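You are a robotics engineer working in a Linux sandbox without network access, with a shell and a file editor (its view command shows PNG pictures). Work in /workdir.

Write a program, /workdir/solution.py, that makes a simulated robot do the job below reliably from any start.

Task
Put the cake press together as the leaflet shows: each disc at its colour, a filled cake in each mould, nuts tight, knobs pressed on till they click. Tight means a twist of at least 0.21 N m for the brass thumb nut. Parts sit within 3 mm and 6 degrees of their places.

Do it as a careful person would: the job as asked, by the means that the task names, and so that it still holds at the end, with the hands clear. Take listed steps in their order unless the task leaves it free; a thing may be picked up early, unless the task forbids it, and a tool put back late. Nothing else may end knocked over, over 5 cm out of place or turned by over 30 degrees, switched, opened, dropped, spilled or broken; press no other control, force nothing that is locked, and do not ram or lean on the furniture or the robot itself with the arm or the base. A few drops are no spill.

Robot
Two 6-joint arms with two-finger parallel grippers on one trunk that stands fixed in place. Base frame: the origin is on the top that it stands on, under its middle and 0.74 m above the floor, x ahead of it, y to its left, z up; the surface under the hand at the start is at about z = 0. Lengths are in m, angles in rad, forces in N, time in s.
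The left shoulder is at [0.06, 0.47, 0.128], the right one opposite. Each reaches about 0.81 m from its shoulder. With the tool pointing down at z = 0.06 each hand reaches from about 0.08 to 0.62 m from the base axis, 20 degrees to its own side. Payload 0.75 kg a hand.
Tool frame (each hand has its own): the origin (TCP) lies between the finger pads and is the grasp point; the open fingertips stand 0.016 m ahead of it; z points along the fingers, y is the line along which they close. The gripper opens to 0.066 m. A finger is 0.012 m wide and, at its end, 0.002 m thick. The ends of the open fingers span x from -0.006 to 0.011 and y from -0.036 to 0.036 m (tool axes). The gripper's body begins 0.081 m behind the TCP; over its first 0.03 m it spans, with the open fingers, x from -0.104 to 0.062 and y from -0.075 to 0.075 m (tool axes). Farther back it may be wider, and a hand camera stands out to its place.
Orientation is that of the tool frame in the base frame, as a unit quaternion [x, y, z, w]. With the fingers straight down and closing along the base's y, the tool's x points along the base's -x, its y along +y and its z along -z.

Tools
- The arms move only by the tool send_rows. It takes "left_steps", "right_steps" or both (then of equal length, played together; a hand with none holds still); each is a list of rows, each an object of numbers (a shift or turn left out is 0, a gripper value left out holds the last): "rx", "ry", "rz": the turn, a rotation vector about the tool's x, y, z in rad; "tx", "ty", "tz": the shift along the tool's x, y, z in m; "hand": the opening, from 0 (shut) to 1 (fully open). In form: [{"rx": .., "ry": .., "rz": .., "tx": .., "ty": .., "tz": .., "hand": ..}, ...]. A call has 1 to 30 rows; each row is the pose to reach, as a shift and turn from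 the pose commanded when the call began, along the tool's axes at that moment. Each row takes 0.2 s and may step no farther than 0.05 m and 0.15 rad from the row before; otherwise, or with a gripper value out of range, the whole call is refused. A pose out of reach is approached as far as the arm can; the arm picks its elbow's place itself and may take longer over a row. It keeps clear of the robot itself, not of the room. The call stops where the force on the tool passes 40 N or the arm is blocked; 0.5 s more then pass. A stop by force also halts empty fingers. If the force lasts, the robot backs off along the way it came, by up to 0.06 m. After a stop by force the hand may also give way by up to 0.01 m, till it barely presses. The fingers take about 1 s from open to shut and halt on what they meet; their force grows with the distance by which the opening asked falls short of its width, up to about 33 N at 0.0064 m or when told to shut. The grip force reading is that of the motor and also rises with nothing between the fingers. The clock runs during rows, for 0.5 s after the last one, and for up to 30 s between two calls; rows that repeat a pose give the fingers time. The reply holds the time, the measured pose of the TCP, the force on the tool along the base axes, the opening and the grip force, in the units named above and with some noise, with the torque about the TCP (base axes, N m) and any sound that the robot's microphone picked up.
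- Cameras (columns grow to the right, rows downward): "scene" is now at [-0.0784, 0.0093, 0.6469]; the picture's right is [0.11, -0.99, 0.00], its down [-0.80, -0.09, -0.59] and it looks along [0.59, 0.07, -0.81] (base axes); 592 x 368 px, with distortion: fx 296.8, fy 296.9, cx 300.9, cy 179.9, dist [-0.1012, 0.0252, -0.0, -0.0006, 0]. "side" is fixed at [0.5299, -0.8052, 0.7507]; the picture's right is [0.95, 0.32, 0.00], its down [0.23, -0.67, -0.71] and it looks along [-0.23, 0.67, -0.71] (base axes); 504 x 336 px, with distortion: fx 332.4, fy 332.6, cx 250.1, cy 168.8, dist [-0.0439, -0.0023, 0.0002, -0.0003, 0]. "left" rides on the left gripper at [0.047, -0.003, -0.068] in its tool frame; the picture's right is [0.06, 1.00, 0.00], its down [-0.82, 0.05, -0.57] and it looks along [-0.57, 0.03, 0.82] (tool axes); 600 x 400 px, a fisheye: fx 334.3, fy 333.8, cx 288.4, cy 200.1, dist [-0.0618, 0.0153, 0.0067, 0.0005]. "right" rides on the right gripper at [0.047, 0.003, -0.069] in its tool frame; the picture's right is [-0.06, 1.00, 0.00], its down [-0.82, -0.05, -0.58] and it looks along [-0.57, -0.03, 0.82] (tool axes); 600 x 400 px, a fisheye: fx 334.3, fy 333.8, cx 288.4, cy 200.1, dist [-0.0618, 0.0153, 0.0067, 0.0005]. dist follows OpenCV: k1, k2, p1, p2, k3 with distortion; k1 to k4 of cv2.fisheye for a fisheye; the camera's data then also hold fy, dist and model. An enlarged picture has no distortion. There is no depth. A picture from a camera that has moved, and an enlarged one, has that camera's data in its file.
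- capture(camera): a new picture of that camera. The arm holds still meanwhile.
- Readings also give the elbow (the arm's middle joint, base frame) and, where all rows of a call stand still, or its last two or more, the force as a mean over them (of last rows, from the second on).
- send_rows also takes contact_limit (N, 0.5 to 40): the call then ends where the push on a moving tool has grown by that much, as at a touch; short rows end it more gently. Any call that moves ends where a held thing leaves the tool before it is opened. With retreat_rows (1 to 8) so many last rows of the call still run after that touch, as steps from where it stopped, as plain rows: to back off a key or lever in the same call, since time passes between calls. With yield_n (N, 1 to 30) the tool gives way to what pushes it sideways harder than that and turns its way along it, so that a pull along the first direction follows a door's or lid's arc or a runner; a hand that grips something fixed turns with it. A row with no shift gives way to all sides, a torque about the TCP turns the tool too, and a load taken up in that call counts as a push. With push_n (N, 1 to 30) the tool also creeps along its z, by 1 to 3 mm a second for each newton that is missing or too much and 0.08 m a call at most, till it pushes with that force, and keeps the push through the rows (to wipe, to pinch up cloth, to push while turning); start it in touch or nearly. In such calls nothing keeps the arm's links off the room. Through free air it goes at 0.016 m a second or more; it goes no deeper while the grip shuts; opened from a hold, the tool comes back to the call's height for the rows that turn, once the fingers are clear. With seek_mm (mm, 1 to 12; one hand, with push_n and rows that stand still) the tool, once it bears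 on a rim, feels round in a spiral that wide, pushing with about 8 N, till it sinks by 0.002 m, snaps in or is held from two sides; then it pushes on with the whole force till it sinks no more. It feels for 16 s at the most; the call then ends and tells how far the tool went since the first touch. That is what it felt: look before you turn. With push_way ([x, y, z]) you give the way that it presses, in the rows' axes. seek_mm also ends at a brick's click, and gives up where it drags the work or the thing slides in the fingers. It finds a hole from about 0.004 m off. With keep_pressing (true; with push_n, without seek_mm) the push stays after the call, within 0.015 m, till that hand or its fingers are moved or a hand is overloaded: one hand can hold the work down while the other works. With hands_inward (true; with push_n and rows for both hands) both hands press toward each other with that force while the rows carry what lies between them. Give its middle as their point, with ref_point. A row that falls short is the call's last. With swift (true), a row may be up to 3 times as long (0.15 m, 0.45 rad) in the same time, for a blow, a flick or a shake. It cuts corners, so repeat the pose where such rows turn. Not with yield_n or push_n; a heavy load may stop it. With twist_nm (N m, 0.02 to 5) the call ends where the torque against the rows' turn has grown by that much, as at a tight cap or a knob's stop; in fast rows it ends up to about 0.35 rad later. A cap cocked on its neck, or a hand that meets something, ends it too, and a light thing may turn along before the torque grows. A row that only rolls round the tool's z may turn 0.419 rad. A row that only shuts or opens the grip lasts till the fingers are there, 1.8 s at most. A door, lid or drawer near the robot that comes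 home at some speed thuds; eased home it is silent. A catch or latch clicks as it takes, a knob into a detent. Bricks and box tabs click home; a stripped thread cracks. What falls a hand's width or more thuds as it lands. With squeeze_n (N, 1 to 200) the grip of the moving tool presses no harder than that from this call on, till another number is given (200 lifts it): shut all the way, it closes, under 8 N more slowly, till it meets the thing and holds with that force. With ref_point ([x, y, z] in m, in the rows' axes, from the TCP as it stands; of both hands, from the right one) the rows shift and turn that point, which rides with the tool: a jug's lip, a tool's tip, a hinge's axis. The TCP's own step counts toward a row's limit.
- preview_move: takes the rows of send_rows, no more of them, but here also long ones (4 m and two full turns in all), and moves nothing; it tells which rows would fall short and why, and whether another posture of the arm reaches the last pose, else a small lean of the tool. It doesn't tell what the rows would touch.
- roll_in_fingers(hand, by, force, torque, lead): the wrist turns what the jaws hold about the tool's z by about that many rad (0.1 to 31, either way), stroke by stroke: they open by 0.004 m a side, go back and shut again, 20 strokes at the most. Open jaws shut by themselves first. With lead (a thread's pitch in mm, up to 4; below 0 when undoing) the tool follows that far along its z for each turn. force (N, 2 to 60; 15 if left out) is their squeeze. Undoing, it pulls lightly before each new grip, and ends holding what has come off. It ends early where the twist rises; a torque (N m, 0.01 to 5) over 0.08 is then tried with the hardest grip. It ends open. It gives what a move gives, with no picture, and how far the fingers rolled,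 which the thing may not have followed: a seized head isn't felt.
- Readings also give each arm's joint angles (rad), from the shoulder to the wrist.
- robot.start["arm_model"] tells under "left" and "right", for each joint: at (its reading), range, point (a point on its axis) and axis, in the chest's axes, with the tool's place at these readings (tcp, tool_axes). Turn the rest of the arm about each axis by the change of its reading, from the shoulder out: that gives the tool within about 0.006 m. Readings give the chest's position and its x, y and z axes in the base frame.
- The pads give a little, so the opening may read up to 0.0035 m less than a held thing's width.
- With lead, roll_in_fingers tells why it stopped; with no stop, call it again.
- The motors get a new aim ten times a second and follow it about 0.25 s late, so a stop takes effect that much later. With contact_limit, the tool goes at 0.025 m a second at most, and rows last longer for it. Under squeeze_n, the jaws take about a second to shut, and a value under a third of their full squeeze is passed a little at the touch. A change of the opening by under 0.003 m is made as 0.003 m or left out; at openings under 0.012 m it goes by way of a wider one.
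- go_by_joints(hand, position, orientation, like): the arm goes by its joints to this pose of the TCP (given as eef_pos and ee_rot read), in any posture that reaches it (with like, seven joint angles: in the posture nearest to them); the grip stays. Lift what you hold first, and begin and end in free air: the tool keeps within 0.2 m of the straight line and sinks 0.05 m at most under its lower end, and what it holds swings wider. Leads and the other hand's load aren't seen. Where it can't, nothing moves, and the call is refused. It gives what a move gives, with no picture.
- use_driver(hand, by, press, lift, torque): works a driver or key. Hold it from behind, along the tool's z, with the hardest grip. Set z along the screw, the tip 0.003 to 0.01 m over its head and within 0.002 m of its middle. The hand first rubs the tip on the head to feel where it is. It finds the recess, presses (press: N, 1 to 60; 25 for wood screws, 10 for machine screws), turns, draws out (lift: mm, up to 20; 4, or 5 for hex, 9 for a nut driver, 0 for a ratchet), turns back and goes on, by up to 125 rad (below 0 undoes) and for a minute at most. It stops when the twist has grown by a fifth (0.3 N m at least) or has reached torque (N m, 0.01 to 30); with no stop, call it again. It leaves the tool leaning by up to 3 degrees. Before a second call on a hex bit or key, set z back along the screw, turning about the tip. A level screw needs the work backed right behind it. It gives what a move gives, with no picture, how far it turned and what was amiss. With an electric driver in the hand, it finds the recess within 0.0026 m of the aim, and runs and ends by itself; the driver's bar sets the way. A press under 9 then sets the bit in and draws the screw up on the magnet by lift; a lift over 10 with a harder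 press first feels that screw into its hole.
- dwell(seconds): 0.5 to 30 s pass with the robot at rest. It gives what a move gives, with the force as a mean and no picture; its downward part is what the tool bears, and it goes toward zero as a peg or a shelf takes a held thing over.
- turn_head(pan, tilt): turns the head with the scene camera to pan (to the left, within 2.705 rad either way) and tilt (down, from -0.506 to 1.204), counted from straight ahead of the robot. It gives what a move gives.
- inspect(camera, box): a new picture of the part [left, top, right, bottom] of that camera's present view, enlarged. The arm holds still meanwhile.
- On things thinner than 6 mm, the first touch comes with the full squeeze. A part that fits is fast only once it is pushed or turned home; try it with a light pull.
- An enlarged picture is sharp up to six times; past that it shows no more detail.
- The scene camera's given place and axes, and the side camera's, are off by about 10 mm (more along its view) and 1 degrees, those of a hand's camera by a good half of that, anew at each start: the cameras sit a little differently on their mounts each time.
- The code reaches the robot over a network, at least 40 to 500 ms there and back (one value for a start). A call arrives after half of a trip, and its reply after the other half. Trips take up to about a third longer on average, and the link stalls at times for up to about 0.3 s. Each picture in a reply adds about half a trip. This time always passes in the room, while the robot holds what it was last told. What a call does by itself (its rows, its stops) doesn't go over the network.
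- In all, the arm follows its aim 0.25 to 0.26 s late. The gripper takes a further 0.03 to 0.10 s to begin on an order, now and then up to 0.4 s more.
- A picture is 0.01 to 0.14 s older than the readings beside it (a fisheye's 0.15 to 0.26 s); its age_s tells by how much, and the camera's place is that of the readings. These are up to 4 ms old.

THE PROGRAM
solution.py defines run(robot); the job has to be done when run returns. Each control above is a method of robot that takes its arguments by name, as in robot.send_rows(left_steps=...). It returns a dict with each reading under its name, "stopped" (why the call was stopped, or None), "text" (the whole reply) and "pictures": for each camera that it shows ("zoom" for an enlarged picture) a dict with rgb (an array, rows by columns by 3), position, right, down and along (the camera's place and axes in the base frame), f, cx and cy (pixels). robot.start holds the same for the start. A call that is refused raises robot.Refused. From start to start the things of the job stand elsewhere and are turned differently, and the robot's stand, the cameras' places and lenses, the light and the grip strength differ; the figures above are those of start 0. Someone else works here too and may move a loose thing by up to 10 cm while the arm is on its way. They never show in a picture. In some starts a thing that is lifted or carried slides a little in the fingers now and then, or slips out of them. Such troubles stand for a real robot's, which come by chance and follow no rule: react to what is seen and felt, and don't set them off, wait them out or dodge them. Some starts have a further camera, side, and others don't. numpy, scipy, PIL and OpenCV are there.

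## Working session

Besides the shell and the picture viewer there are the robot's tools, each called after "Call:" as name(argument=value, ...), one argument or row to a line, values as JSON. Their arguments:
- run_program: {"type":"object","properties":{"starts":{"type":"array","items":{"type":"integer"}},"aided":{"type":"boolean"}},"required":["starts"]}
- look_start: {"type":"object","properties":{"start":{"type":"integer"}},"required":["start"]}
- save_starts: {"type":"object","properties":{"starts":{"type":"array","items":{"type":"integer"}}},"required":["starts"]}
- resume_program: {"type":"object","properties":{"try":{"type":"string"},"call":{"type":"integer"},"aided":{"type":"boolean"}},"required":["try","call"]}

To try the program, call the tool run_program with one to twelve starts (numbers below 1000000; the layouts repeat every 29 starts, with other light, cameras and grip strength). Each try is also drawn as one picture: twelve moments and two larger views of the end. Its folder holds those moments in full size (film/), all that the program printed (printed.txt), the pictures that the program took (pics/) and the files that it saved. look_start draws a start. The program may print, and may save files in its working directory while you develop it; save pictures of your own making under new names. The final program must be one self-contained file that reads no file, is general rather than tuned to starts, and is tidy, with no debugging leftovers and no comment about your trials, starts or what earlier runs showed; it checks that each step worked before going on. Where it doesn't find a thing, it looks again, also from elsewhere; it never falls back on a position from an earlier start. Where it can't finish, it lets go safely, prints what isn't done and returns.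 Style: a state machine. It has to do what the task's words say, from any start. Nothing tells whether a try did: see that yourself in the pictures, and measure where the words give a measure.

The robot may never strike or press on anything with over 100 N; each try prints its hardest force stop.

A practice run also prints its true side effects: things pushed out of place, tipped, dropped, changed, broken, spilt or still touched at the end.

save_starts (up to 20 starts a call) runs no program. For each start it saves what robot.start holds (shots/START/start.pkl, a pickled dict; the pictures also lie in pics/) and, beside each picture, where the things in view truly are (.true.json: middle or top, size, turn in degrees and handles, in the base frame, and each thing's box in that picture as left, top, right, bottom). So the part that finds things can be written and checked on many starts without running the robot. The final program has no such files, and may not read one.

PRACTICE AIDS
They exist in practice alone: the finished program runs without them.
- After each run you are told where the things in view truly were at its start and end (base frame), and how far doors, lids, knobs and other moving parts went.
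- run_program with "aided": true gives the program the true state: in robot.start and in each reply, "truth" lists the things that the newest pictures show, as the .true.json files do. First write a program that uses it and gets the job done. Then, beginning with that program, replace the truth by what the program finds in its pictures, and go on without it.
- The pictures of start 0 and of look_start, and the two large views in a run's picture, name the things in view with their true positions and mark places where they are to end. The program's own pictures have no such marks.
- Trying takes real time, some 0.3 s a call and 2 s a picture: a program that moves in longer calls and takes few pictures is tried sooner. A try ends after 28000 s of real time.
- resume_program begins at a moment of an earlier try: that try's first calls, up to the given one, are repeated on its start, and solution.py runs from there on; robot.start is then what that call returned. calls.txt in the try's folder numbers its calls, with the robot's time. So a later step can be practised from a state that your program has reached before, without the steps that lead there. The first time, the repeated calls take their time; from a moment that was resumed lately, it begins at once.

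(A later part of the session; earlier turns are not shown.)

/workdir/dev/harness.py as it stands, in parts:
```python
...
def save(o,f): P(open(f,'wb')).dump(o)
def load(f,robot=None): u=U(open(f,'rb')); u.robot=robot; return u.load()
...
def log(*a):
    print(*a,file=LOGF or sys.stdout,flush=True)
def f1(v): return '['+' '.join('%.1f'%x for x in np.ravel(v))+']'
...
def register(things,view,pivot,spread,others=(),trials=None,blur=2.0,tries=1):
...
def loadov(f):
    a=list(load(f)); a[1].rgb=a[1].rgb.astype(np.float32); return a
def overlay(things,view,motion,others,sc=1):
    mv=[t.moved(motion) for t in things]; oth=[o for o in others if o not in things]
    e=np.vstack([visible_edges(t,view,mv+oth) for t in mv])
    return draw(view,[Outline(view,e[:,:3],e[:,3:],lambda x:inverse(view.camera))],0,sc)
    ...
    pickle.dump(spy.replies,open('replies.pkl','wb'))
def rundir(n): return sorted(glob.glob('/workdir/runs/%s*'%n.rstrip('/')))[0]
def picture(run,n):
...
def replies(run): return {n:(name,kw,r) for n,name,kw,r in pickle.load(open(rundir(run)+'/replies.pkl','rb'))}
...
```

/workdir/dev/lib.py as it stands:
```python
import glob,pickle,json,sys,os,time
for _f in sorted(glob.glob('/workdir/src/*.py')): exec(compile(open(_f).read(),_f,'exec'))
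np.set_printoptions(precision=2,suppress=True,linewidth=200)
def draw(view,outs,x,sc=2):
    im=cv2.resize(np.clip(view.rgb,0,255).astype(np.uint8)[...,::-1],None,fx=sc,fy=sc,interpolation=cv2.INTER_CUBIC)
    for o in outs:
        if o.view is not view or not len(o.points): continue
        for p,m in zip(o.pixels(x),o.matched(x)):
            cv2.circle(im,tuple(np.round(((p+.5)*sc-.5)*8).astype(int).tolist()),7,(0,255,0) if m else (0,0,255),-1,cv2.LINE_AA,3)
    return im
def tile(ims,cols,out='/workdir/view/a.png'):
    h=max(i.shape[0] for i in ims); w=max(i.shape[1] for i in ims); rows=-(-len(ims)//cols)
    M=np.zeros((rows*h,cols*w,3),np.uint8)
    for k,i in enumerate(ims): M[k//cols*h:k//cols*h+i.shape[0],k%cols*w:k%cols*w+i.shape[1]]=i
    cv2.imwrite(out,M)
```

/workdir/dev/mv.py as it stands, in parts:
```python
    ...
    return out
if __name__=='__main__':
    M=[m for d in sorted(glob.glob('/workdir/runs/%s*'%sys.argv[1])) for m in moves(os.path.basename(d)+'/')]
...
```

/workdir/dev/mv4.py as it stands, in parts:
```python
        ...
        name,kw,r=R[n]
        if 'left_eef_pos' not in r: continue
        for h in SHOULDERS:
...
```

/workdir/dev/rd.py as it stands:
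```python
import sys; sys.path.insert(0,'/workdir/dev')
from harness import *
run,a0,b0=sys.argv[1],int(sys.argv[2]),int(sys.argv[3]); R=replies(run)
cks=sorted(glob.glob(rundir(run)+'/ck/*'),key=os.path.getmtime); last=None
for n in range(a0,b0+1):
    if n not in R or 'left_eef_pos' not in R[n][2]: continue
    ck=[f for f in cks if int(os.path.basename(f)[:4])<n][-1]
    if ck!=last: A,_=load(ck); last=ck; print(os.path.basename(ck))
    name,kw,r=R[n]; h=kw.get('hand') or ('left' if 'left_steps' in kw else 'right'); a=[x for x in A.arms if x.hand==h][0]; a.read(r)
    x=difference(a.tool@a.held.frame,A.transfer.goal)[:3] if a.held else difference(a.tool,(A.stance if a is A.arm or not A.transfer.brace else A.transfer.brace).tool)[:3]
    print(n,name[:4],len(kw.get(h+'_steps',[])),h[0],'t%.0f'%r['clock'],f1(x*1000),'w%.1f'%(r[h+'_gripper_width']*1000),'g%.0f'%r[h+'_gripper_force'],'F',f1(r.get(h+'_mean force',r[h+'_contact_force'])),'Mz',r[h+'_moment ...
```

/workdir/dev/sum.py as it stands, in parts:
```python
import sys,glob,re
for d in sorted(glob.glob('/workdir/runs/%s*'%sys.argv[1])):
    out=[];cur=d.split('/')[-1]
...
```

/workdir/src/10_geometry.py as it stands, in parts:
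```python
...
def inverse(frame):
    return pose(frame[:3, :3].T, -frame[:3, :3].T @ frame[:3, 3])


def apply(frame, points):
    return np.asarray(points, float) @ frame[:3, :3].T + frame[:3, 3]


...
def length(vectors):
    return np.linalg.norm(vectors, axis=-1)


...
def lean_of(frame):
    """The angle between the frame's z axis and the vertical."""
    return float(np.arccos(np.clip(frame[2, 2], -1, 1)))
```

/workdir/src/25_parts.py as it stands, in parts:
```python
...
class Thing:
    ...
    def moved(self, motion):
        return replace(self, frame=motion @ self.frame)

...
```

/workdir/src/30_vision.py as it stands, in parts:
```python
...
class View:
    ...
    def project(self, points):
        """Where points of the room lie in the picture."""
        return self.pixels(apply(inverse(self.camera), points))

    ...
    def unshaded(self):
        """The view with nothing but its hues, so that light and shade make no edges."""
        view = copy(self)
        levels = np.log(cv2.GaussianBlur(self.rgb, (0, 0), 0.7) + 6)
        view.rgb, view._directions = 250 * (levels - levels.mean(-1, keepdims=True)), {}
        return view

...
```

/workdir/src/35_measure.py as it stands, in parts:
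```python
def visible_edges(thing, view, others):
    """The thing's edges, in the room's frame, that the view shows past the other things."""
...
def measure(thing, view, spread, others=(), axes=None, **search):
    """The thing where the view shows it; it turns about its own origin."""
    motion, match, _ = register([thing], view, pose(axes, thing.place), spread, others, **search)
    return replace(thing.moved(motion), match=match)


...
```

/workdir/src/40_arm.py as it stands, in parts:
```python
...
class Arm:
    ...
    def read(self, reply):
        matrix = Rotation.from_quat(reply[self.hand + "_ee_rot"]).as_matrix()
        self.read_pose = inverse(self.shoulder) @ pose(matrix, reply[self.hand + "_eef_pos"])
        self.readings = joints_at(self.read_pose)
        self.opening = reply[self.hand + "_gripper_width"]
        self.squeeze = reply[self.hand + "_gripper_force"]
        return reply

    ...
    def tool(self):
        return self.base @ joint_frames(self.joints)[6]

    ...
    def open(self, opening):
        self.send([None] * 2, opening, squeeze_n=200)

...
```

```bash
cd /workdir/dev && sed -i "s#glob.glob('/workdir/runs/%s\*'%sys.argv\[1\])#glob.glob('/workdir/runs/%s'%sys.argv[1]+'*'*('start' not in sys.argv[1]))#" sum.py && for s in 18 6 7 8 16 5 14; do echo "== $s"; python sum.py 030_start$s 0 150 | awk '/knob 0/{f=1} f' | grep -v "^#.*CHOOSE$\|no knob can\|not where it was" | sed 's/ tilt 0.0//g; s/ tilt 0//g' | cut -c1-300; done 2>&1 | head -90
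```

```text
== 18
#673 knob 0 l RELAY l0 c7.3: w=30.7 t=1242 [0.6 -0.9 -0.0] TRUE [1.0 -1.0 1.5]
#697 knob 0 r l10 c3.3: w=31.0 t=1298 [-0.2 -0.5 0.7] TRUE [0.7 -1.0 3.5] BRACE_ROD#725 snap PRESS#737 t=1361 [0.4 0.3 -0.3] TRUE [0.7 -0.0 1.5]
#755 knob 1 l l10 c3.2: w=30.5 t=1421 [1.3 -0.2 1.6] TRUE [1.7 -0.0 3.5] BRACE_ROD#786 snap PRESS#798 t=1486 [1.0 -2.6 0.2] TRUE [1.7 -2.0 1.5]
#818 knob 2 l l30 c14.4: w=30.5 ov229:plat0.00 ov231:plat0.00 ov232:held0.49 ov233:plat0.00 ov234:veri0.38
   !! VERIFY: the knob does not sit in its place t=1539 [3.9 6.1 0.8] TRUE [1.7 -0.0 -5.5] SURVEY#849 SEARCH#861
#862 knob 2 l l30 c14.3: ov235:part0.14
#885 knob 2 r RELAY l0 c20.4: ov236:part0.14
#908 knob 2 r RELAY l10 c21.8: ov237:part0.07
#931 knob 2 l l40 c20.8: ov238:part0.16
#951 knob 2 l l30 c16.0: ov239:part0.19
   !! Not done: knob 3 GIVE_UP#972
== 6
#716 knob 0 l l0 c0.2: w=31.0 t=1358 [1.3 0.4 1.4] TRUE [1.6 0.9 3.5] BRACE_ROD#747 snap PRESS#758 t=1426 [1.1 -2.2 0.2] TRUE [1.6 -1.1 1.5]
#781 knob 1 l l10 c3.4: w=30.6 t=1478 [1.0 -0.3 1.8] TRUE [1.6 -0.1 3.5] BRACE_ROD#810 snap PRESS#821 t=1546 [1.1 -1.3 0.5] TRUE [1.6 -1.1 1.5]
#841 knob 2 l RELAY l0 c4.7: w=31.0 t=1580 [0.0 -2.2 0.0] TRUE [1.0 -1.0 1.5]
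#859 knob 2 r l0 c0.4: w=30.9
   !! LOWER: the right hand does not get where it should
   !! LOWER: the right hand does not get where it should t=1671 [-0.4 0.7 -0.0] TRUE [-3.9 0.3 1.2]
#914 knob 2 r l10 c3.3: w=30.9
   !! VERIFY: the knob does not sit in its place t=1708 [4.6 0.8 0.2] TRUE [1.5 0.9 1.5] SURVEY#940 SEARCH#952
#956 knob 2 r l10 c3.7: ov260:part0.13
#978 knob 2 l RELAY l0 c8.6: ov261:part0.12
#1001 knob 2 r l10 c5.2: ov262:part0.09
   !! Not done: knob 3 GIVE_UP#1023
== 7
#815 knob 0 l RELAY l0 c12.7: w=30.7 t=1446 [0.8 -1.7 0.0] TRUE [1.0 -1.0 1.5]
#842 knob 0 r l20 c8.6: w=30.7 ov231:plat0.00 ov233:plat0.00 ov235:plat0.00 t=1505 [0.7 -0.7 2.2] TRUE [1.6 -1.0 3.5] BRACE_ROD#872
   !! PRESS: the right hand does not get where it should PRESS#883 SURVEY#897 SEARCH#909
#909 knob 0 l RELAY l0 c17.5: w=31.0 t=1611 [-0.1 0.1 0.0] TRUE [1.0 0.0 1.5]
#932 knob 0 r l20 c8.9: w=30.7
   !! VERIFY: the knob does not sit in its place t=1666 [1.8 -1.5 5.6] TRUE [1.6 -2.0 3.5] SURVEY#961 SEARCH#973
#974 knob 0 l RELAY l0 c14.7: w=30.7 t=1726 [0.6 -0.5 -0.0] TRUE [1.0 0.0 1.5]
#997 knob 0 r l20 c10.6: w=31.0 ov260:plat0.00
   !! ALIGN: the right hand does not get where it should ov263:plat0.00
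   !! ALIGN: the right hand does not get where it should t=1808 [1.5 1.5 0.0] TRUE [1.6 1.3 2.0]
#1041 knob 0 r l20 c10.9: w=30.7
   !! ALIGN: the right hand does not get where it should
   !! ALIGN: the right hand does not get where it should t=1880 [-1.0 0.3 -0.0] TRUE [-0.7 0.0 1.6]
   !! Not done: knob 1, knob 2, knob 3 GIVE_UP#1084
== 8
#728 knob 0 l l0 c0.2: w=30.6
   !! LOWER: the left hand does not get where it should
   !! LOWER: the left hand does not get where it should t=1391 [0.9 -0.1 -0.0] TRUE [-2.6 -1.5 1.8]
#793 knob 0 l l10 c3.1: w=30.6 t=1428 [1.5 0.7 1.8] TRUE [1.7 0.8 2.5] BRACE_ROD#818 snap PRESS#829 t=1491 [1.6 -2.3 -0.1] TRUE [1.7 -2.2 1.5]
#849 knob 1 l l20 c7.6: w=30.6 ov243:plat0.00
   !! ALIGN: the left hand does not get where it should ov246:plat0.00
   !! ALIGN: the left hand does not get where it should t=1566 [-0.8 -2.0 -0.0] TRUE [-0.1 -1.9 2.0]
#892 knob 1 l l20 c7.8: w=30.6 t=1616 [0.3 -1.2 1.7] TRUE [0.6 -1.2 3.5] BRACE_ROD#921
      #946 send_rows: stopped in row 2 (left hand): the force on the tool passed its limit at 40 N (the readings are from after the stop); the commanded pos
   !! PRESS: row 1 steps farther than a row can; nothing moved PRESS#933 SURVEY#955 SEARCH#967
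#967 knob 1 r RELAY l0 c18.9: w=30.8 t=1726 [-0.0 0.1 0.0] TRUE [-0.0 -1.0 1.5]
#985 knob 1 l l20 c9.8: w=30.8 t=1784 [-0.3 -1.6 2.5] TRUE [0.6 -1.2 3.5] BRACE_ROD#1014
      #1040 send_rows: stopped in row 3 (left hand): the force on the tool passed its limit at 40 N (the readings are from after the stop); the commanded po
   !! PRESS: row 1 steps farther than a row can; nothing moved PRESS#1025 SURVEY#1049 SEARCH#1061
#1065 knob 1 r RELAY l0 c19.8: w=30.6 t=1917 [-0.4 0.0 -0.0] TRUE [-0.0 0.0 1.5]
#1086 knob 1 l l20 c11.6: w=30.6 ov284:plat0.00 ov286:plat0.00 ov288:plat0.00 t=1982 [-0.4 -3.1 2.3] TRUE [0.6 -1.2 3.5] BRACE_ROD#1120 snap PRESS#1133 ov291:plat0.00 t=2046 [-1.4 -3.1 0.8] TRUE [-0.4 -2.2 1.5]
#1151 CHOOSE SURVEY#1153 SEARCH#1165
#1169 CHOOSE SURVEY#1171 SEARCH#1182
#1186 CHOOSE SURVEY#1188 SEARCH#1199
#1203 CHOOSE SURVEY#1205 SEARCH#1216
#1220 CHOOSE SURVEY#1222 SEARCH#1233
#1233 CHOOSE SURVEY#1233 SEARCH#1242
   !! Not done: knob 3 GIVE_UP#1246
== 16
#722 knob 0 l l0 c0.2: w=30.8 t=1441 [0.4 0.8 2.3] TRUE [0.5 0.9 3.5] BRACE_ROD#753 snap PRESS#764 t=1503 [2.5 -0.5 1.2] TRUE [2.5 -1.1 1.5]
#782 knob 1 l l20 c7.6: w=30.5
   !! LOWER: the left hand does not get where it should ov237:plat0.00
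   !! LOWER: the left hand does not get where it should t=1602 [-0.5 -2.3 -0.0] TRUE [-3.6 -2.3 1.3]
#839 knob 1 l l20 c8.1: w=30.8 t=1646 [1.6 0.6 3.4] TRUE [1.4 -0.1 3.5] BRACE_ROD#863 snap PRESS#875 t=1709 [1.5 -0.7 1.7] TRUE [2.4 -1.1 1.5]
#892 CHOOSE SURVEY#894 SEARCH#906
#906 CHOOSE SURVEY#906 SEARCH#915
#915 CHOOSE SURVEY#915 SEARCH#924
#924 CHOOSE SURVEY#924 SEARCH#933
#933 CHOOSE SURVEY#933 SEARCH#942
#942 CHOOSE SURVEY#942 SEARCH#951
   !! Not done: knob 3 GIVE_UP#951
== 5
#815 knob 0 l l0 c0.2: w=30.6 t=1655 [0.1 -0.2 1.8] TRUE [0.7 -0.1 3.5] BRACE_ROD#846 snap PRESS#857 t=1724 [0.1 -1.4 0.6] TRUE [0.7 -1.1 1.5]
#877 knob 1 l l10 c3.5: w=30.6 t=1766 [1.2 -0.1 2.1] TRUE [1.6 -0.1 3.5] BRACE_ROD#898 snap PRESS#910 t=1840 [1.6 -0.4 1.2] TRUE [1.6 -1.1 1.5]
#931 knob 2 l RELAY l0 c4.5: w=30.9 t=1877 [-0.1 -1.2 0.0] TRUE [-0.0 -1.0 1.5]
#949 knob 2 r l0 c0.4: w=30.7 t=1929 [0.9 1.6 2.0] TRUE [1.5 0.9 3.5] BRACE_ROD#973 snap PRESS#986 t=1996 [-0.0 1.2 1.0] TRUE [0.5 0.9 2.5]
#1002 CHOOSE INSPECT#1002
== 14
#740 knob 0 l l0 c0.2: w=31.0 t=1511 [1.3 -0.5 1.9] TRUE [1.7 0.0 3.5] BRACE_ROD#763 snap PRESS#774 t=1574 [1.6 -1.6 0.8] TRUE [2.7 -2.0 1.5]
#790 knob 1 l l0 c0.2: w=30.8 t=1614 [0.6 1.0 1.5] TRUE [0.7 1.0 3.5] BRACE_ROD#812 snap PRESS#823 t=1675 [2.2 -1.5 0.4] TRUE [2.7 -2.0 1.5]
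#839 knob 2 l l10 c3.4: w=30.6 t=1736 [0.9 1.4 1.3] TRUE [1.6 1.0 3.5] BRACE_ROD#870 snap PRESS#881 t=1802 [1.3 -1.2 0.0] TRUE [1.6 -1.0 1.5]
   !! Not confirmed by the last look: mould 2
      Not confirmed by the last look: plunger 2
      Not confirmed by the last look: plunger 3 INSPECT#898
```

```bash
cd /workdir/dev
cat > al.py <<'E'
"""true minus believed position of the held part at each ALIGN capture, with and without drift"""
from harness import *
rows=[]
for d in sorted(glob.glob('/workdir/runs/%s*'%sys.argv[1])):
    run=os.path.basename(d); R=replies(run); cks=sorted(glob.glob(d+'/ck/*'),key=os.path.getmtime)
    for f,g in zip(cks,cks[1:]):
        if 'ALIGN' not in f: continue
        B,_=load(g); a=B.arm
        if not B.transfer.final or not a.held: continue
        n0,n1=int(os.path.basename(f)[:4]),int(os.path.basename(g)[:4])
        n=[n for n in range(n0+1,n1+1) if R[n][0]=='capture'][-1]
        a.read([R[k][2] for k in range(n0,n) if 'left_eef_pos' in R[k][2]][-1])
        T=R[n][2]['truth']; T=T['things'] if isinstance(T,dict) else T; k=a.held.kind
        p=a.held.moved(a.tool); h=(0.028 if k is KNOB else k.height)/2; c=apply(p.frame,h*UP)
        t=sorted([np.array(t['centre']) for t in T if k.name in t['name']],key=lambda x:length(x-c))
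        if not t or length(t[0]-c)>.03: continue
        P=B.bench.plate.place; off=np.array([round(P[0]/.05)*.05,round((P[1]-.015)/.05)*.05+.015,0])-P
        rows.append((k.name,run[9:],n,a.hand[0],180-lean_of(a.tool)/DEG,(t[0]-off-c)*1e3,(t[0]-off-apply(inverse(a.drift),c))*1e3))
for k in KINDS:
    S=[r for r in rows if r[0]==k.name]
    if S: print(k.name,len(S),*['%s mean %s sd %s max %s'%(w,f1(np.mean([r[i] for r in S],0)),f1(np.std([r[i] for r in S],0)),f1(np.abs([r[i] for r in S]).max(0))) for w,i in(('drift',5),('| none',6))])
for r in rows:
    if r[0] in sys.argv[2:]: print(*r[:4],'%.0f'%r[4],f1(r[5]),f1(r[6]))
E
python al.py 030 knob
```

```text
disc 38 drift mean [0.0 -0.1 1.3] sd [0.7 0.8 1.9] max [3.0 4.4 9.1] | none mean [0.2 0.2 1.0] sd [0.7 1.0 1.9] max [2.8 4.8 8.8]
mould 40 drift mean [0.1 0.1 0.2] sd [0.3 0.3 0.9] max [0.6 0.9 4.3] | none mean [0.3 0.3 -0.0] sd [0.4 0.5 0.8] max [1.4 1.5 3.9]
cake 34 drift mean [-0.0 -0.0 -0.7] sd [0.6 0.6 0.6] max [1.2 1.9 2.3] | none mean [0.2 -0.6 -0.8] sd [0.5 0.6 0.7] max [1.2 2.4 2.8]
plunger 29 drift mean [0.3 0.3 0.8] sd [0.4 0.6 0.5] max [0.9 1.3 1.7] | none mean [0.3 -0.1 0.8] sd [0.5 0.6 0.5] max [1.4 1.2 1.7]
bar 9 drift mean [0.1 -0.1 -0.1] sd [0.2 0.3 0.5] max [0.5 0.7 0.8] | none mean [0.1 -0.2 -0.1] sd [0.2 0.4 0.5] max [0.4 0.7 0.8]
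knob 32 drift mean [-0.9 -0.0 -0.5] sd [1.5 0.7 0.6] max [4.4 1.2 2.1] | none mean [0.1 0.1 -0.6] sd [0.4 0.6 0.6] max [1.1 1.2 2.1]
knob 14 759 l 0 [-0.0 -0.2 -0.3] [-0.3 -0.4 0.1]
knob 14 806 l 0 [-0.4 0.3 0.4] [-0.0 0.1 0.2]
knob 14 861 l 10 [-0.7 -0.6 0.9] [-0.6 -0.7 0.6]
knob 16 747 l 0 [-0.2 0.4 -0.8] [0.0 0.4 -0.3]
knob 16 802 l 21 [-4.0 -1.1 -0.7] [-0.2 -0.8 -0.8]
knob 16 819 l 22 [-4.4 -0.9 -0.9] [-0.1 -0.6 -1.1]
knob 16 858 l 17 [-0.6 0.5 -0.4] [-0.1 0.7 -0.7]
knob 18 718 r 11 [-0.6 0.5 -0.7] [-0.4 -0.4 -0.8]
knob 18 779 l 11 [-0.2 0.6 -0.3] [0.2 1.1 -0.4]
knob 18 838 l 31 [0.2 0.9 -1.4] [0.2 0.9 -1.4]
knob 5 837 l 1 [0.0 -0.4 0.3] [0.6 -0.4 0.1]
knob 5 893 l 10 [-0.2 -0.6 -1.0] [0.1 0.1 -1.1]
knob 5 969 r 0 [-0.1 0.6 0.3] [-0.1 0.3 0.2]
knob 6 743 l 1 [-0.3 0.2 -0.3] [-0.1 0.3 -0.8]
knob 6 800 l 11 [0.2 -0.5 -0.9] [0.3 0.3 -1.3]
knob 6 884 r 1 [-3.5 0.3 0.4] [0.3 -0.1 0.2]
knob 6 900 r 1 [-3.4 -0.1 -0.7] [0.7 -0.2 -0.8]
knob 6 932 r 11 [-1.6 0.6 -0.4] [0.5 0.0 -0.3]
knob 7 865 r 21 [0.6 1.2 -1.3] [0.6 1.2 -1.3]
knob 7 955 r 20 [-0.2 0.9 -0.1] [0.3 0.2 -0.5]
knob 7 1016 r 22 [0.0 -0.4 -1.0] [0.0 -0.4 -1.0]
knob 7 1026 r 23 [0.6 -0.8 -0.5] [0.6 -0.8 -0.5]
knob 7 1059 r 20 [-0.6 0.2 -0.1] [0.3 -0.5 -0.3]
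knob 7 1069 r 21 [-1.2 0.5 -0.7] [-0.2 0.1 -1.1]
knob 8 754 l 0 [-4.0 0.9 0.3] [0.0 1.1 -0.0]
knob 8 774 l 2 [-4.0 0.0 -0.3] [0.3 0.6 -0.7]
knob 8 811 l 10 [0.2 -1.2 -0.4] [0.1 0.2 -0.5]
knob 8 866 l 21 [-1.1 -0.7 -1.0] [-1.1 -0.7 -1.0]
knob 8 876 l 21 [-0.6 -0.3 -2.1] [-0.6 -0.3 -2.1]
knob 8 912 l 20 [0.7 -1.0 -0.5] [0.6 0.8 -0.5]
knob 8 1005 l 19 [0.4 0.7 -0.8] [0.6 1.0 -0.8]
knob 8 1113 l 20 [0.6 -0.7 -0.8] [0.6 -0.7 -0.8]
```

```bash
cd /workdir/dev
python al.py 030 disc mould | awk 'NR>6' | python -c "
import sys,re
for l in sys.stdin:
    v=[float(x) for x in re.findall(r'\[(.*?)\]',l)[1].split()]
    if max(map(abs,v))>1.9: print(l,end='')
"; python sum.py 030_start21 0 200 | awk '/bar 0/{f=1} f' | cut -c1-330; grep -h "slid\|slip\|thud\|heard" ../runs/030_*/log.txt | grep -v "snap$\|has slipped" | cut -c1-200 | head
```

```text
mould 11 246 l 10 [0.5 -0.2 -4.3] [1.1 0.5 -3.9]
disc 12 83 l 17 [-3.0 1.5 9.1] [-2.8 1.6 8.8]
disc 12 152 l 1 [0.3 -0.6 3.3] [0.2 -0.4 2.9]
disc 14 134 l 1 [0.1 -0.5 2.4] [0.6 -0.2 2.3]
disc 21 175 r 1 [-0.0 0.1 2.6] [0.5 -0.5 2.4]
mould 6 179 l 0 [0.1 0.9 -0.4] [0.3 1.5 -2.2]
disc 7 139 l 1 [0.2 -0.3 3.5] [0.3 0.0 2.3]
disc 8 172 r 2 [2.0 -4.4 7.2] [2.1 -4.8 7.7]
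#467 bar 0 r l0 c0.3: w=31.6 #479LEFT
   !! CARRY: the right arm was stopped: stopped in row 5 (right hand): the held thing left the tool; t SURVEY#481 SEARCH#493
#493 bar 0 r l0 c2.3: w=31.6 ov164:plat0.00 t=949 [0.3 0.2 0.2] tilt 0.2 TRUE [0.5 -0.2 0.0] tilt 0
#517 nut 0 r RELAY l0 c4.2: w=28.1 ov173:held0.46 t=981 [-0.2 -0.4 -0.0] tilt 0.0
#536 nut 0 l l0 c0.1: w=28.5 #553LEFT
   !! CARRY: the left arm was stopped: stopped in row 9 (left hand): the held thing left the tool; the SURVEY#555 SEARCH#567
#567 nut 0 l l0 c2.0: ov178:part0.43 ov179:part0.44 w=28.9 ov180:held0.41 ov182:held0.43 ov184:held0.39
   !! ALIGN: the nut is not in the fingers as it was ov185:held0.41 ov186:held0.35 ov187:veri0.47 t=1086 [0.6 -0.0 0.0] tilt 0.0
#596 nut 0 l l0 c4.0: ov188:part0.35
   !! APPROACH: the nut is not where it was SURVEY#602 SEARCH#614
#614 nut 0 l l0 c6.0: ov189:part0.41 ov190:part0.33
   !! APPROACH: the nut is not where it was SURVEY#623 SEARCH#635
#635 nut 0 l l0 c8.0: ov191:part0.40 ov192:part0.38
   !! APPROACH: the nut is not where it was SURVEY#644 SEARCH#656
#656 nut 0 l l0 c10.0: ov193:part0.45 ov194:part0.41 w=28.1 ov195:held0.45 ov197:held0.46 ov199:held0.37
   !! ALIGN: the nut is not in the fingers as it was ov200:held0.38 ov201:held0.40 ov202:veri0.41 t=1225 [1.5 1.7 -0.0] tilt 0.0
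#686 CHOOSE
   !! Not done: nut 1, nut 2, knob 1, knob 2, knob 3 GIVE_UP#686
```

```bash
cd /workdir/dev && cat ov.py; python rd.py 030_start21 474 481; python rd.py 030_start21 549 555
```

```text
import sys,glob; sys.path.insert(0,'/workdir/dev')
from lib import *
ims=[]
for n in sys.argv[2:]:
    s,_,k=n.rpartition(':'); d=glob.glob('/workdir/runs/%s'%sys.argv[1]+('_start'+s if s else '*'))[0]
    im=cv2.imread(glob.glob(f'{d}/pics/{int(k[1:]):03d}_*.png')[0] if k[0]=='p' else f'{d}/ov/{k}.jpg'); cv2.putText(im,n,(5,20),0,.7,(0,255,255),2); ims.append(im)
tile(ims,min(len(ims),3 if len(ims)!=4 else 2))
0473_GRASP.pkl
474 send 7 r t877 [-0.0 0.8 -0.3] w45.6 g0 F [1.1 1.6 -2.6] Mz 0.03 roll -0.53
475 send 4 r t879 [0.2 0.7 -0.3] w31.6 g30 F [1.1 3.7 -0.5] Mz -0.02 roll -0.53
476 send 7 r t882 [-0.2 -0.4 11.5] w31.6 g31 F [-0.5 4.2 -5.0] Mz 0.01 roll -0.53
0476_CARRY.pkl
478 go_b 0 r t883 [-152.5 24.2 -89.5] w31.6 g31 F [1.9 6.5 -2.1] Mz -0.04 roll -0.53
479 send 19 r t885 [-153.5 23.3 -27.6] w0.0 g24 F [-1.2 -2.2 -1.6] Mz -0.02 roll -0.55
0479_RECOVER.pkl
480 go_b 0 r t886 [-153.2 23.0 -27.3] w0.0 g24 F [-0.1 -3.5 -3.9] Mz 0.0 roll -0.55
481 send 2 r t887 [-153.0 23.0 -27.0] w44.5 g0 F [0.7 0.2 -2.7] Mz 0.01 roll -0.54
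0546_GRASP.pkl
549 send 4 l t1014 [0.2 -1.1 0.3] w28.5 g30 F [2.2 -14.8 1.6] Mz -0.01 roll -0.20
550 send 6 l t1016 [0.7 -1.1 13.9] w28.5 g31 F [0.7 -4.8 -2.9] Mz 0.05 roll -0.20
0550_CARRY.pkl
552 go_b 0 l t1017 [-179.1 -115.3 -100.4] w28.5 g32 F [0.7 -11.3 0.2] Mz 0.01 roll -0.20
553 send 23 l t1019 [-179.0 -115.8 -4.3] w0.0 g24 F [1.7 -15.4 4.7] Mz 0.02 roll -0.20
0553_RECOVER.pkl
554 go_b 0 l t1020 [-179.0 -115.4 -3.6] w0.0 g24 F [-2.6 14.8 -6.0] Mz 0.06 roll -0.20
555 send 2 l t1022 [-178.7 -115.3 -3.3] w41.0 g0 F [-0.1 2.9 -2.0] Mz -0.01 roll -0.20
```

```bash
cd /workdir/dev && cat > crop.py <<'E'
"""crop.py RUNPREFIX start:n ... : enlarged crops with the refitted outline (raw left, overlay right if RAW=1)"""
from harness import *
def crop(a,size=330,raw=False,margin=1.5):
    things,view,pivot,spread,others,trials,blur,tries=a
    m,match,_=lib.register(*a); p=view.project(np.vstack([visible_edges(t.moved(m),view,[])[:,:3] for t in things]))
    c=(p.max(0)+p.min(0))/2; h=max((p.max(0)-p.min(0)).max()/2*margin,20); sc=size/2/h
    im=overlay(things,view,m,others,sc) if not raw else draw(view,[],0,sc)
    im=cv2.getRectSubPix(im,(size,size),tuple((c*sc).tolist())); cv2.putText(im,'%.2f'%match,(3,14),0,.5,(255,255,255)); return im
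if __name__=='__main__':
    ims=[]
    for w in sys.argv[2:]:
        s,n=w.split(':'); a=loadov('/workdir/runs/%s_start%s/ov/%s.pkl'%(sys.argv[1],s,n))
        if os.environ.get('RAW'): ims.append(crop(a,raw=True))
        ims.append(crop(a))
    tile(ims,4)
E
RAW=1 python crop.py 030 21:188 21:190 21:184 21:199
```

```text
(no output)
```

View /workdir/view/a.png

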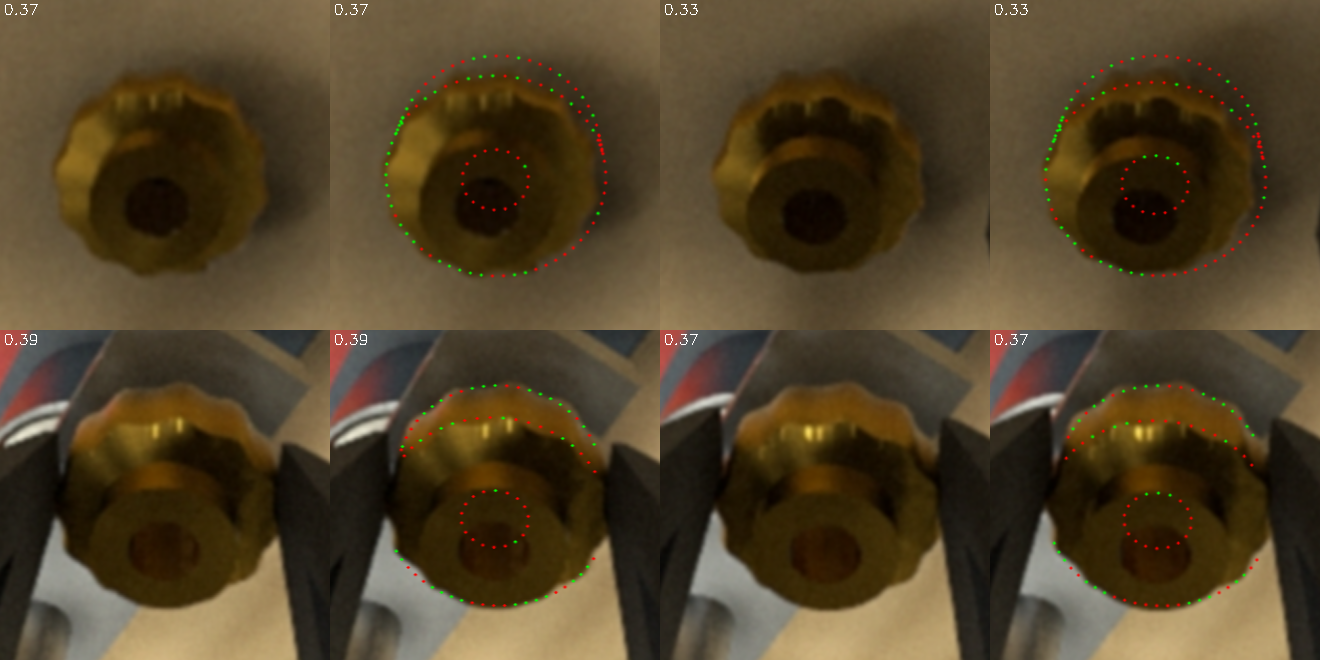

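```bash
cd /workdir/dev
python rd.py 030_start12 72 90 | cut -c1-60; grep -A22 "CHOOSE #67" ../runs/030_start12/log.txt | cut -c1-130; python rd.py 030_start8 160 178 | cut -c1-60;  grep -A22 "CHOOSE #15" ../runs/030_start8/log.txt | cut -c1-130
```

```text
0067_APPROACH.pkl
CHOOSE #67 t=155 cpu=0.2 disc 0 left final from [318.2 231.5 0.0] lean 10 cost 3.0
    ov15 find_part disc m=0.83 [0.3 0.2 -0.3 0.0 0.0 -0.0]
    ov16 find_part disc m=0.78 [-0.0 -0.1 -0.1 0.0 0.0 -0.0]
  APPROACH #67 t=172 cpu=0.3 
  GRASP #74 t=179 cpu=0.0 w=50.2 part-goal [69.4 134.9 -1.4]
    ov17 find_held disc m=0.65 [-4.9 0.5 5.5 0.3 -31.6 0.0]
  CARRY #77 t=186 cpu=0.3 w=50.2 part-goal [1.0 1.5 18.9]
    ov18 find_plate plate m=0.83 [0.0 0.1 0.3 0.1 0.1 -0.4]
    ov19 find_held disc m=0.66 [-1.0 0.2 0.7 0.2 -78.7 0.0]
    ov20 find_plate plate m=0.80 [-0.2 -0.3 -0.0 0.1 0.2 0.5]
    ov21 find_held disc m=0.62 [-0.1 0.1 0.2 -0.0 -10.1 -0.0]
  ALIGN #80 t=195 cpu=0.2 w=50.2 part-goal [0.1 -0.1 9.3]
  LOWER #87 t=197 cpu=0.0 
  RELEASE #88 t=200 cpu=0.0 
    ov22 find_plate plate m=0.80 [0.1 0.1 -0.2 0.2 0.3 -0.4]
    ov23 verify disc m=0.79 [-0.5 0.4 -0.3 0.0 0.0 0.0]
  VERIFY #90 t=200 cpu=0.1 part-goal [-0.2 0.5 -0.3] tilt 0.0 TRUE [0.6 0.1 0.0] tilt 0
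CHOOSE #91 t=200 cpu=0.1 disc 1 left final from [357.4 122.7 -0.0] lean 0 cost 0.0
    ov24 find_part disc m=0.01 [-5.3 -4.3 -0.0 0.0 -0.0 0.0]
!! Setback in APPROACH: the disc is not where it was
  APPROACH #91 t=207 cpu=0.1 
  RECOVER #95 t=209 cpu=0.0 
  SURVEY #97 t=220 cpu=2.4 
0158_GRASP.pkl
160 send 4 r t310 [-0.4 0.4 -0.6] w65.5 g0 F [5.5 9.4 -1.5] 
161 send 4 r t311 [-0.8 -0.0 -0.5] w50.4 g28 F [6.1 10.3 0.1
162 send 7 r t313 [-0.3 0.5 15.5] w50.4 g28 F [0.1 -0.5 -1.9
0162_CARRY.pkl
164 go_b 0 r t314 [121.0 179.0 0.2] w50.4 g28 F [-12.6 -18.4
165 send 27 r t321 [-0.7 0.4 19.6] w50.4 g28 F [-2.0 -2.0 -2
0165_ALIGN.pkl
167 send 6 r t323 [-0.6 0.4 11.2] w50.4 g28 F [-2.6 -5.4 -3.
168 send 4 r t324 [0.1 0.1 11.5] w50.4 g28 F [1.2 -1.6 -2.3]
169 send 3 r t325 [0.1 0.0 11.0] w50.4 g28 F [-4.4 -4.5 -2.8
170 send 4 r t327 [1.3 2.3 13.4] w50.4 g28 F [3.5 4.8 1.4] M
171 send 4 r t328 [-0.2 0.2 10.7] w50.4 g27 F [0.4 2.7 -2.0]
173 send 5 r t330 [1.1 -3.3 17.6] w50.4 g28 F [-2.2 -2.8 -1.
174 send 4 r t331 [0.9 -3.7 13.9] w50.4 g28 F [0.7 0.8 -2.7]
175 send 4 r t333 [1.7 -2.6 15.4] w50.4 g28 F [6.2 6.8 -0.5]
176 send 3 r t334 [1.6 -2.9 15.9] w50.4 g27 F [0.1 1.0 -2.3]
0176_LOWER.pkl
177 send 6 r t336 [-0.4 -0.7 -1.3] w50.4 g28 F [-2.1 -1.4 -1
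0177_RELEASE.pkl
178 send 2 r t337 [2.2 -3.4 5.2] w63.3 g0 F [0.0 0.8 -1.4] MTraceback (most recent call last):
  File "/workdir/dev/rd.py", line 10, in <module>
    x=difference(a.tool@a.held.frame,A.transfer.goal)[:3] if a.held else difference(a.tool,(A.stance if a is A.arm or not A.transfer.brace else A.transfer.brace).tool)[:3]
                                                                                           ^^^^^^^^^^^^^^^^^^^^^^^^^^^^^^^^^^^^^^^^^^^^^^^^^^^^^^^^^^^^^^^^^^^^^^^^^^^
AttributeError: 'NoneType' object has no attribute 'tool'
```

```bash
cd /workdir/dev && grep -B9 "ALIGN #165" ../runs/030_start8/log.txt | grep held; grep -B7 "ALIGN #1[34]" ../runs/030_start7/log.txt | grep held; n=$(grep -B9 "ALIGN #165" ../runs/030_start8/log.txt | grep held | tail -1 | awk '{print substr($1,3)}'); RAW=1 python crop.py 030 12:17 12:21 8:$((n-2)) 8:$n
```

```text
    ov43 find_held disc m=0.89 [-0.4 -0.1 0.0 -0.3 6.7 -0.0]
    ov45 find_held disc m=0.71 [-0.1 0.1 2.2 -0.1 22.3 0.0]
    ov47 find_held disc m=0.62 [-4.0 -0.2 4.3 -0.8 -12.2 0.0]
    ov35 find_held disc m=0.88 [-0.3 0.0 -0.4 0.4 13.6 -0.0]
    ov37 find_held disc m=0.84 [-0.1 -0.1 0.6 0.8 2.4 -0.0]
    ov39 find_held disc m=0.80 [0.1 0.1 0.9 0.2 16.3 -0.0]
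```

View /workdir/view/a.png

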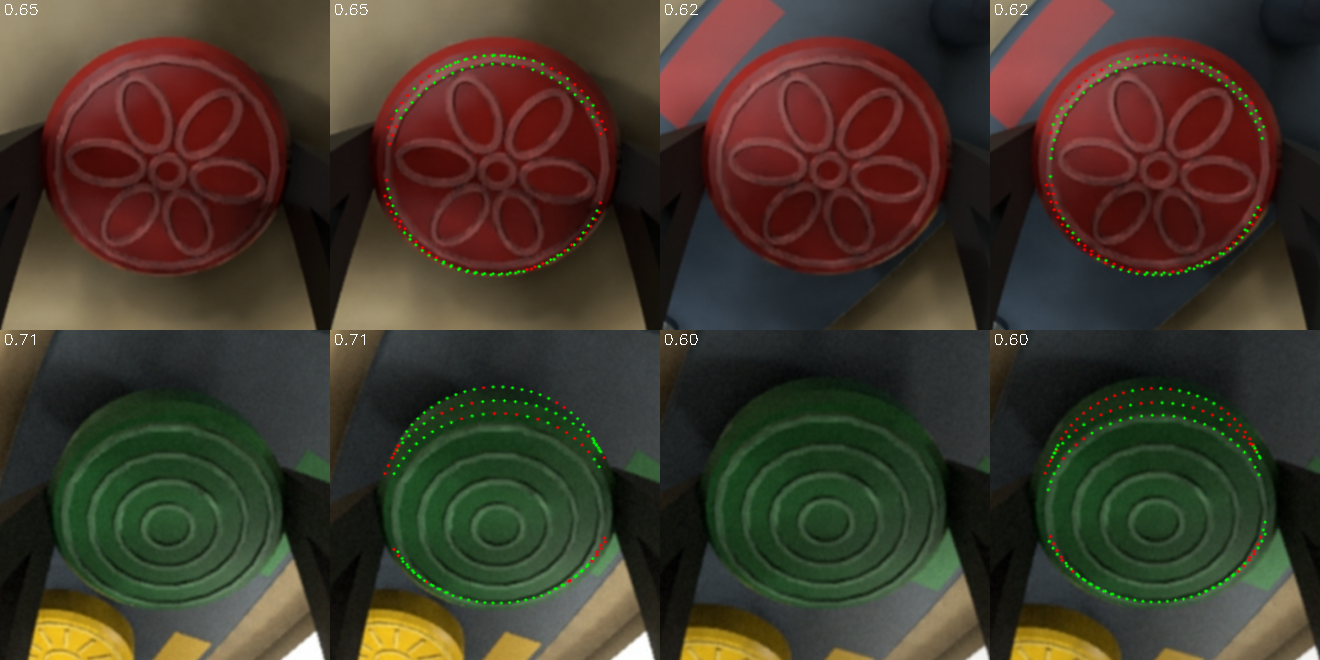

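```bash
cd /workdir/dev && cat > sl.py <<'E'
"""true place of the held part in the tool frame at each capture; prints those that changed"""
from harness import *
for d in sorted(glob.glob('/workdir/runs/%s*'%sys.argv[1])):
    run=os.path.basename(d); R=replies(run); cks=sorted(glob.glob(d+'/ck/*'),key=os.path.getmtime); ref=None; out=[]
    for e,f,g in zip(cks,cks[1:],cks[2:]):
        if 'ALIGN' not in f and 'CARRY' not in f: continue
        B,_=load(f); a=B.arm; a.drift=np.eye(4); k=a.held.kind; h=(0.028 if k is KNOB else k.height)/2
        if 'GRASP' in e: ref=apply(a.held.frame,h*UP)
        for n in range(int(os.path.basename(f)[:4])+1,int(os.path.basename(g)[:4])+1):
            if 'left_eef_pos' in R[n][2]: a.read(R[n][2])
            if R[n][0]!='capture': continue
            T=R[n][2]['truth']; T=T['things'] if isinstance(T,dict) else T
            t=sorted([(apply(inverse(a.tool),np.array(t['centre'])-(.0007,0,0))-ref,t['tilt']) for t in T if k.name in t['name']],key=lambda x:length(x[0]))
            if t and .0025<length(t[0][0])<.04: out.append('%s#%d%s t%s'%(k.name,n,f1(t[0][0]*1e3),t[0][1]))
    print(run,*out[:14])
E
python sl.py 030
```

```text
030_start11 disc#141[1.6 0.9 2.4] t1 disc#148[0.8 0.3 3.5] t1 disc#151[0.3 0.7 3.8] t1 disc#153[0.7 1.0 4.3] t1 mould#246[-0.2 -1.0 3.8] t0 cake#338[-2.4 -0.5 14.2] t0
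030_start12 cake#346[3.2 -0.9 12.9] t0
030_start14 cake#253[-1.7 0.8 1.9] t1 cake#299[3.5 0.5 1.9] t6 cake#348[-2.8 -1.5 0.3] t0 cake#351[-2.3 -1.0 1.1] t0 cake#355[-2.2 -0.8 1.2] t0 plunger#369[2.4 -1.0 -0.7] t0
030_start16 cake#364[1.7 -0.8 1.7] t10
030_start18
030_start2 cake#237[1.9 0.7 -1.5] t1 cake#248[2.5 -0.2 -1.0] t0 cake#251[3.2 -0.2 -0.8] t1 cake#256[3.2 -0.1 -1.3] t1 cake#284[5.9 -2.4 13.5] t0 cake#339[10.6 0.1 12.6] t0 cake#424[-3.9 -0.7 14.7] t0
030_start21 cake#311[2.5 -1.0 0.9] t0
030_start28 cake#284[2.2 -0.1 16.7] t0 cake#372[1.8 -0.1 16.9] t0 cake#503[-4.6 -0.6 16.6] t0
030_start5 cake#326[-1.4 0.7 15.6] t0 plunger#576[-2.2 -1.1 -1.1] t0
030_start6 mould#179[1.1 0.8 2.2] t0 cake#249[3.1 -1.0 15.5] t0 cake#376[0.2 -0.6 16.8] t0
030_start7 cake#344[-0.6 -0.8 14.3] t0 cake#371[-3.1 -0.9 15.1] t0
030_start8 mould#220[1.0 1.0 4.5] t0 mould#226[0.9 0.9 5.1] t0 cake#353[-1.9 -1.4 1.4] t0
```

```bash
cd /workdir/dev
cat > hb.py <<'E'
"""benchmark of held parts: (name, ov file, tool, held at grasp, true centre in tool frame, true tilt)"""
from harness import *
import re
B=[]
for d in sorted(glob.glob('/workdir/runs/030*')):
    run=os.path.basename(d); R=replies(run); ovs=[]; fresh=False
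    for l in open(d+'/log.txt'):
        w=l.split()
        if len(w)>1 and w[1]=='find_held': ovs.append(int(w[0][2:]))
        if w[0]=='GRASP': fresh=True
        if w[0] in('CARRY','ALIGN'):
            n0=int(w[1][1:]); A,_=load('%s/ck/%04d_%s.pkl'%(d,n0,w[0])); a=A.arm; k=a.held.kind
            if fresh: ref=a.held; fresh=False
            n=n0
            for o in ovs:
                n+=1
                while R[n][0]!='capture': a.read(R[n][2]); n+=1
                a.drift=np.eye(4); tool=a.tool; c=apply(ref.frame,(0.028 if k is KNOB else k.height)/2*UP)
                T=R[n][2]['truth']; T=T['things'] if isinstance(T,dict) else T
                P=A.bench.plate.place; off=np.array([round(P[0]/.05)*.05,round((P[1]-.015)/.05)*.05+.015,0])-P
                t=sorted([(apply(inverse(tool),np.array(t['centre'])-off),t['tilt']) for t in T if k.name in t['name']],key=lambda x:length(x[0]-c))
                if k is NUT and '21' not in run: t=[(c,lean_of(tool@ref.frame)/DEG)]
                if t and length(t[0][0]-c)<.012: B.append(dict(name='%s:%d'%(run[9:],o),f='%s/ov/%d.pkl'%(d,o),tool=tool,mount=a.geometry.mount,ref=ref,true=t[0][0],tilt=t[0][1]))
            ovs=[]
save(B,'hb.pkl'); print(Counter(b['ref'].kind.name for b in B))
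E
python hb.py
cat > hb2.py <<'E'
from harness import *
B=load('hb.pkl')
def view_of(b):
    v=loadov(b['f'])[1]; v.camera=b['tool']@b['mount']; return v
def err(b,p):
    k=p.kind; return np.r_[(apply(inverse(b['tool'])@p.frame,(0.028 if k is KNOB else k.height)/2*UP)-b['true'])*1e3,lean_of(p.frame)/DEG-b['tilt']]
def report(name,S,f):
    t=time.time(); P=[f(b,view_of(b)) for b in S]; E=np.array([err(b,p) for b,p in zip(S,P)]); m=np.array([p.match for p in P])
    print('  %-10s mean %s sd %s max %s match %.2f min %.2f  %.2fs'%(name,f1(E.mean(0)),f1(E.std(0)),f1(np.abs(E).max(0)),np.median(m),m.min(),(time.time()-t)/len(S))); return E,m
if __name__=='__main__':
  for k in KINDS:
    S=[b for b in B if b['ref'].kind is k][::2]; print(k.name,len(S))
    def mk(spread,un=False): return lambda b,v: measure(b['ref'].moved(b['tool']),v.unshaded() if un else v,spread,axes=b['tool'][:3,:3])
    report('grasp',S,mk((0,)*6)); report('x',S,mk((.003,0,0,0,0,0))); report('x,ry',S,mk((.003,0,0,0,.1,0))); report('xyz,ry',S,mk((.003,.001,.003,.005,.1,0.02*(k is BAR))))
E
python hb2.py
```

```text
Counter({'mould': 132, 'disc': 119, 'knob': 118, 'cake': 106, 'plunger': 90, 'nut': 58, 'bar': 27})
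disc 60
  grasp      mean [-0.3 -0.3 0.6 -0.0] sd [0.6 0.5 0.9 0.6] max [1.7 1.2 3.8 4.1] match 0.71 min 0.21  0.01s
  x          mean [-0.3 -0.3 0.6 -0.0] sd [0.5 0.5 0.9 0.6] max [1.4 1.2 3.8 4.1] match 0.84 min 0.56  0.01s
  x,ry       mean [-0.3 -0.3 0.6 0.2] sd [0.5 0.5 0.9 0.9] max [1.4 1.2 3.7 4.0] match 0.86 min 0.32  0.01s
  xyz,ry     mean [-0.3 -0.2 0.6 0.0] sd [0.5 0.5 0.6 0.8] max [1.3 1.2 1.5 2.9] match 0.87 min 0.61  0.01s
mould 66
  grasp      mean [-0.1 -0.2 0.3 0.1] sd [0.6 0.6 0.9 0.3] max [1.5 1.7 5.0 0.7] match 0.70 min 0.23  0.01s
  x          mean [-0.2 -0.2 0.3 0.1] sd [0.5 0.6 0.9 0.3] max [1.7 1.7 5.0 0.7] match 0.76 min 0.29  0.01s
  x,ry       mean [-0.2 -0.2 0.2 0.2] sd [0.5 0.6 0.9 0.5] max [1.5 1.7 5.0 1.0] match 0.79 min 0.27  0.01s
  xyz,ry     mean [-0.2 -0.2 0.2 0.2] sd [0.5 0.6 0.7 0.5] max [1.3 1.7 2.2 1.5] match 0.82 min 0.56  0.01s
cake 53
  grasp      mean [-0.1 0.5 -0.6 -0.6] sd [1.2 0.6 0.8 1.6] max [3.5 1.8 2.1 9.9] match 0.62 min 0.24  0.01s
  x          mean [0.1 0.5 -0.6 -0.6] sd [1.0 0.6 0.8 1.6] max [3.1 1.8 2.1 9.9] match 0.65 min 0.51  0.01s
  x,ry       mean [0.2 0.5 -0.6 1.1] sd [0.9 0.6 0.7 1.8] max [2.7 1.8 2.0 6.7] match 0.67 min 0.50  0.01s
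  xyz,ry     mean [0.7 0.5 -2.3 1.1] sd [1.0 0.6 1.0 1.6] max [2.7 2.0 4.9 5.5] match 0.79 min 0.64  0.01s
plunger 45
  grasp      mean [0.0 0.2 0.4 0.1] sd [0.7 0.5 0.5 0.2] max [2.3 1.1 1.5 0.5] match 0.72 min 0.52  0.01s
  x          mean [-0.2 0.2 0.4 0.1] sd [0.5 0.5 0.5 0.2] max [1.6 1.1 1.5 0.5] match 0.77 min 0.55  0.01s
  x,ry       mean [0.2 0.2 0.4 0.3] sd [0.9 0.5 0.6 0.8] max [2.4 1.1 1.5 3.2] match 0.76 min 0.62  0.01s
  xyz,ry     mean [0.3 0.3 0.8 0.3] sd [1.1 0.5 0.5 1.0] max [5.5 1.3 1.8 4.0] match 0.79 min 0.63  0.01s
bar 14
  grasp      mean [-0.3 0.1 -0.3 0.3] sd [0.7 0.3 0.6 0.2] max [2.0 0.8 1.0 0.5] match 0.93 min 0.86  0.01s
  x          mean [-0.3 0.1 -0.3 0.3] sd [0.6 0.3 0.6 0.2] max [1.7 0.8 1.0 0.5] match 0.93 min 0.87  0.01s
  x,ry       mean [-0.4 0.1 -0.3 0.3] sd [0.6 0.3 0.6 0.2] max [1.7 0.8 1.0 0.5] match 0.93 min 0.87  0.01s
  xyz,ry     mean [-0.4 0.1 -0.2 0.2] sd [0.6 0.3 0.6 0.1] max [1.7 0.8 1.0 0.5] match 0.93 min 0.87  0.01s
nut 29
  grasp      mean [-0.0 -0.0 -0.0 0.0] sd [0.0 0.0 0.0 0.0] max [0.0 0.0 0.0 0.0] match 0.55 min 0.32  0.01s
  x          mean [-0.1 -0.0 -0.0 0.0] sd [0.3 0.0 0.0 0.0] max [0.9 0.0 0.0 0.0] match 0.61 min 0.44  0.01s
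  x,ry       mean [0.0 -0.0 -0.0 1.3] sd [0.3 0.0 0.0 0.6] max [0.6 0.0 0.2 2.4] match 0.64 min 0.39  0.01s
  xyz,ry     mean [0.1 -0.0 -0.1 1.2] sd [0.3 0.1 0.7 0.6] max [0.8 0.2 1.4 2.4] match 0.65 min 0.40  0.01s
knob 59
  grasp      mean [-0.2 0.0 -0.1 0.2] sd [0.8 0.3 0.4 0.7] max [2.2 1.0 1.0 4.5] match 0.54 min 0.05  0.01s
  x          mean [-0.4 0.0 -0.1 0.2] sd [0.7 0.3 0.4 0.7] max [1.9 1.0 1.0 4.5] match 0.63 min 0.38  0.01s
  x,ry       mean [-0.3 0.0 -0.1 0.4] sd [0.7 0.3 0.4 1.0] max [1.9 1.0 1.0 3.6] match 0.66 min 0.40  0.01s
  xyz,ry     mean [-0.1 0.0 -0.5 0.1] sd [0.6 0.3 0.6 0.9] max [1.4 0.9 2.1 4.3] match 0.69 min 0.38  0.01s
```

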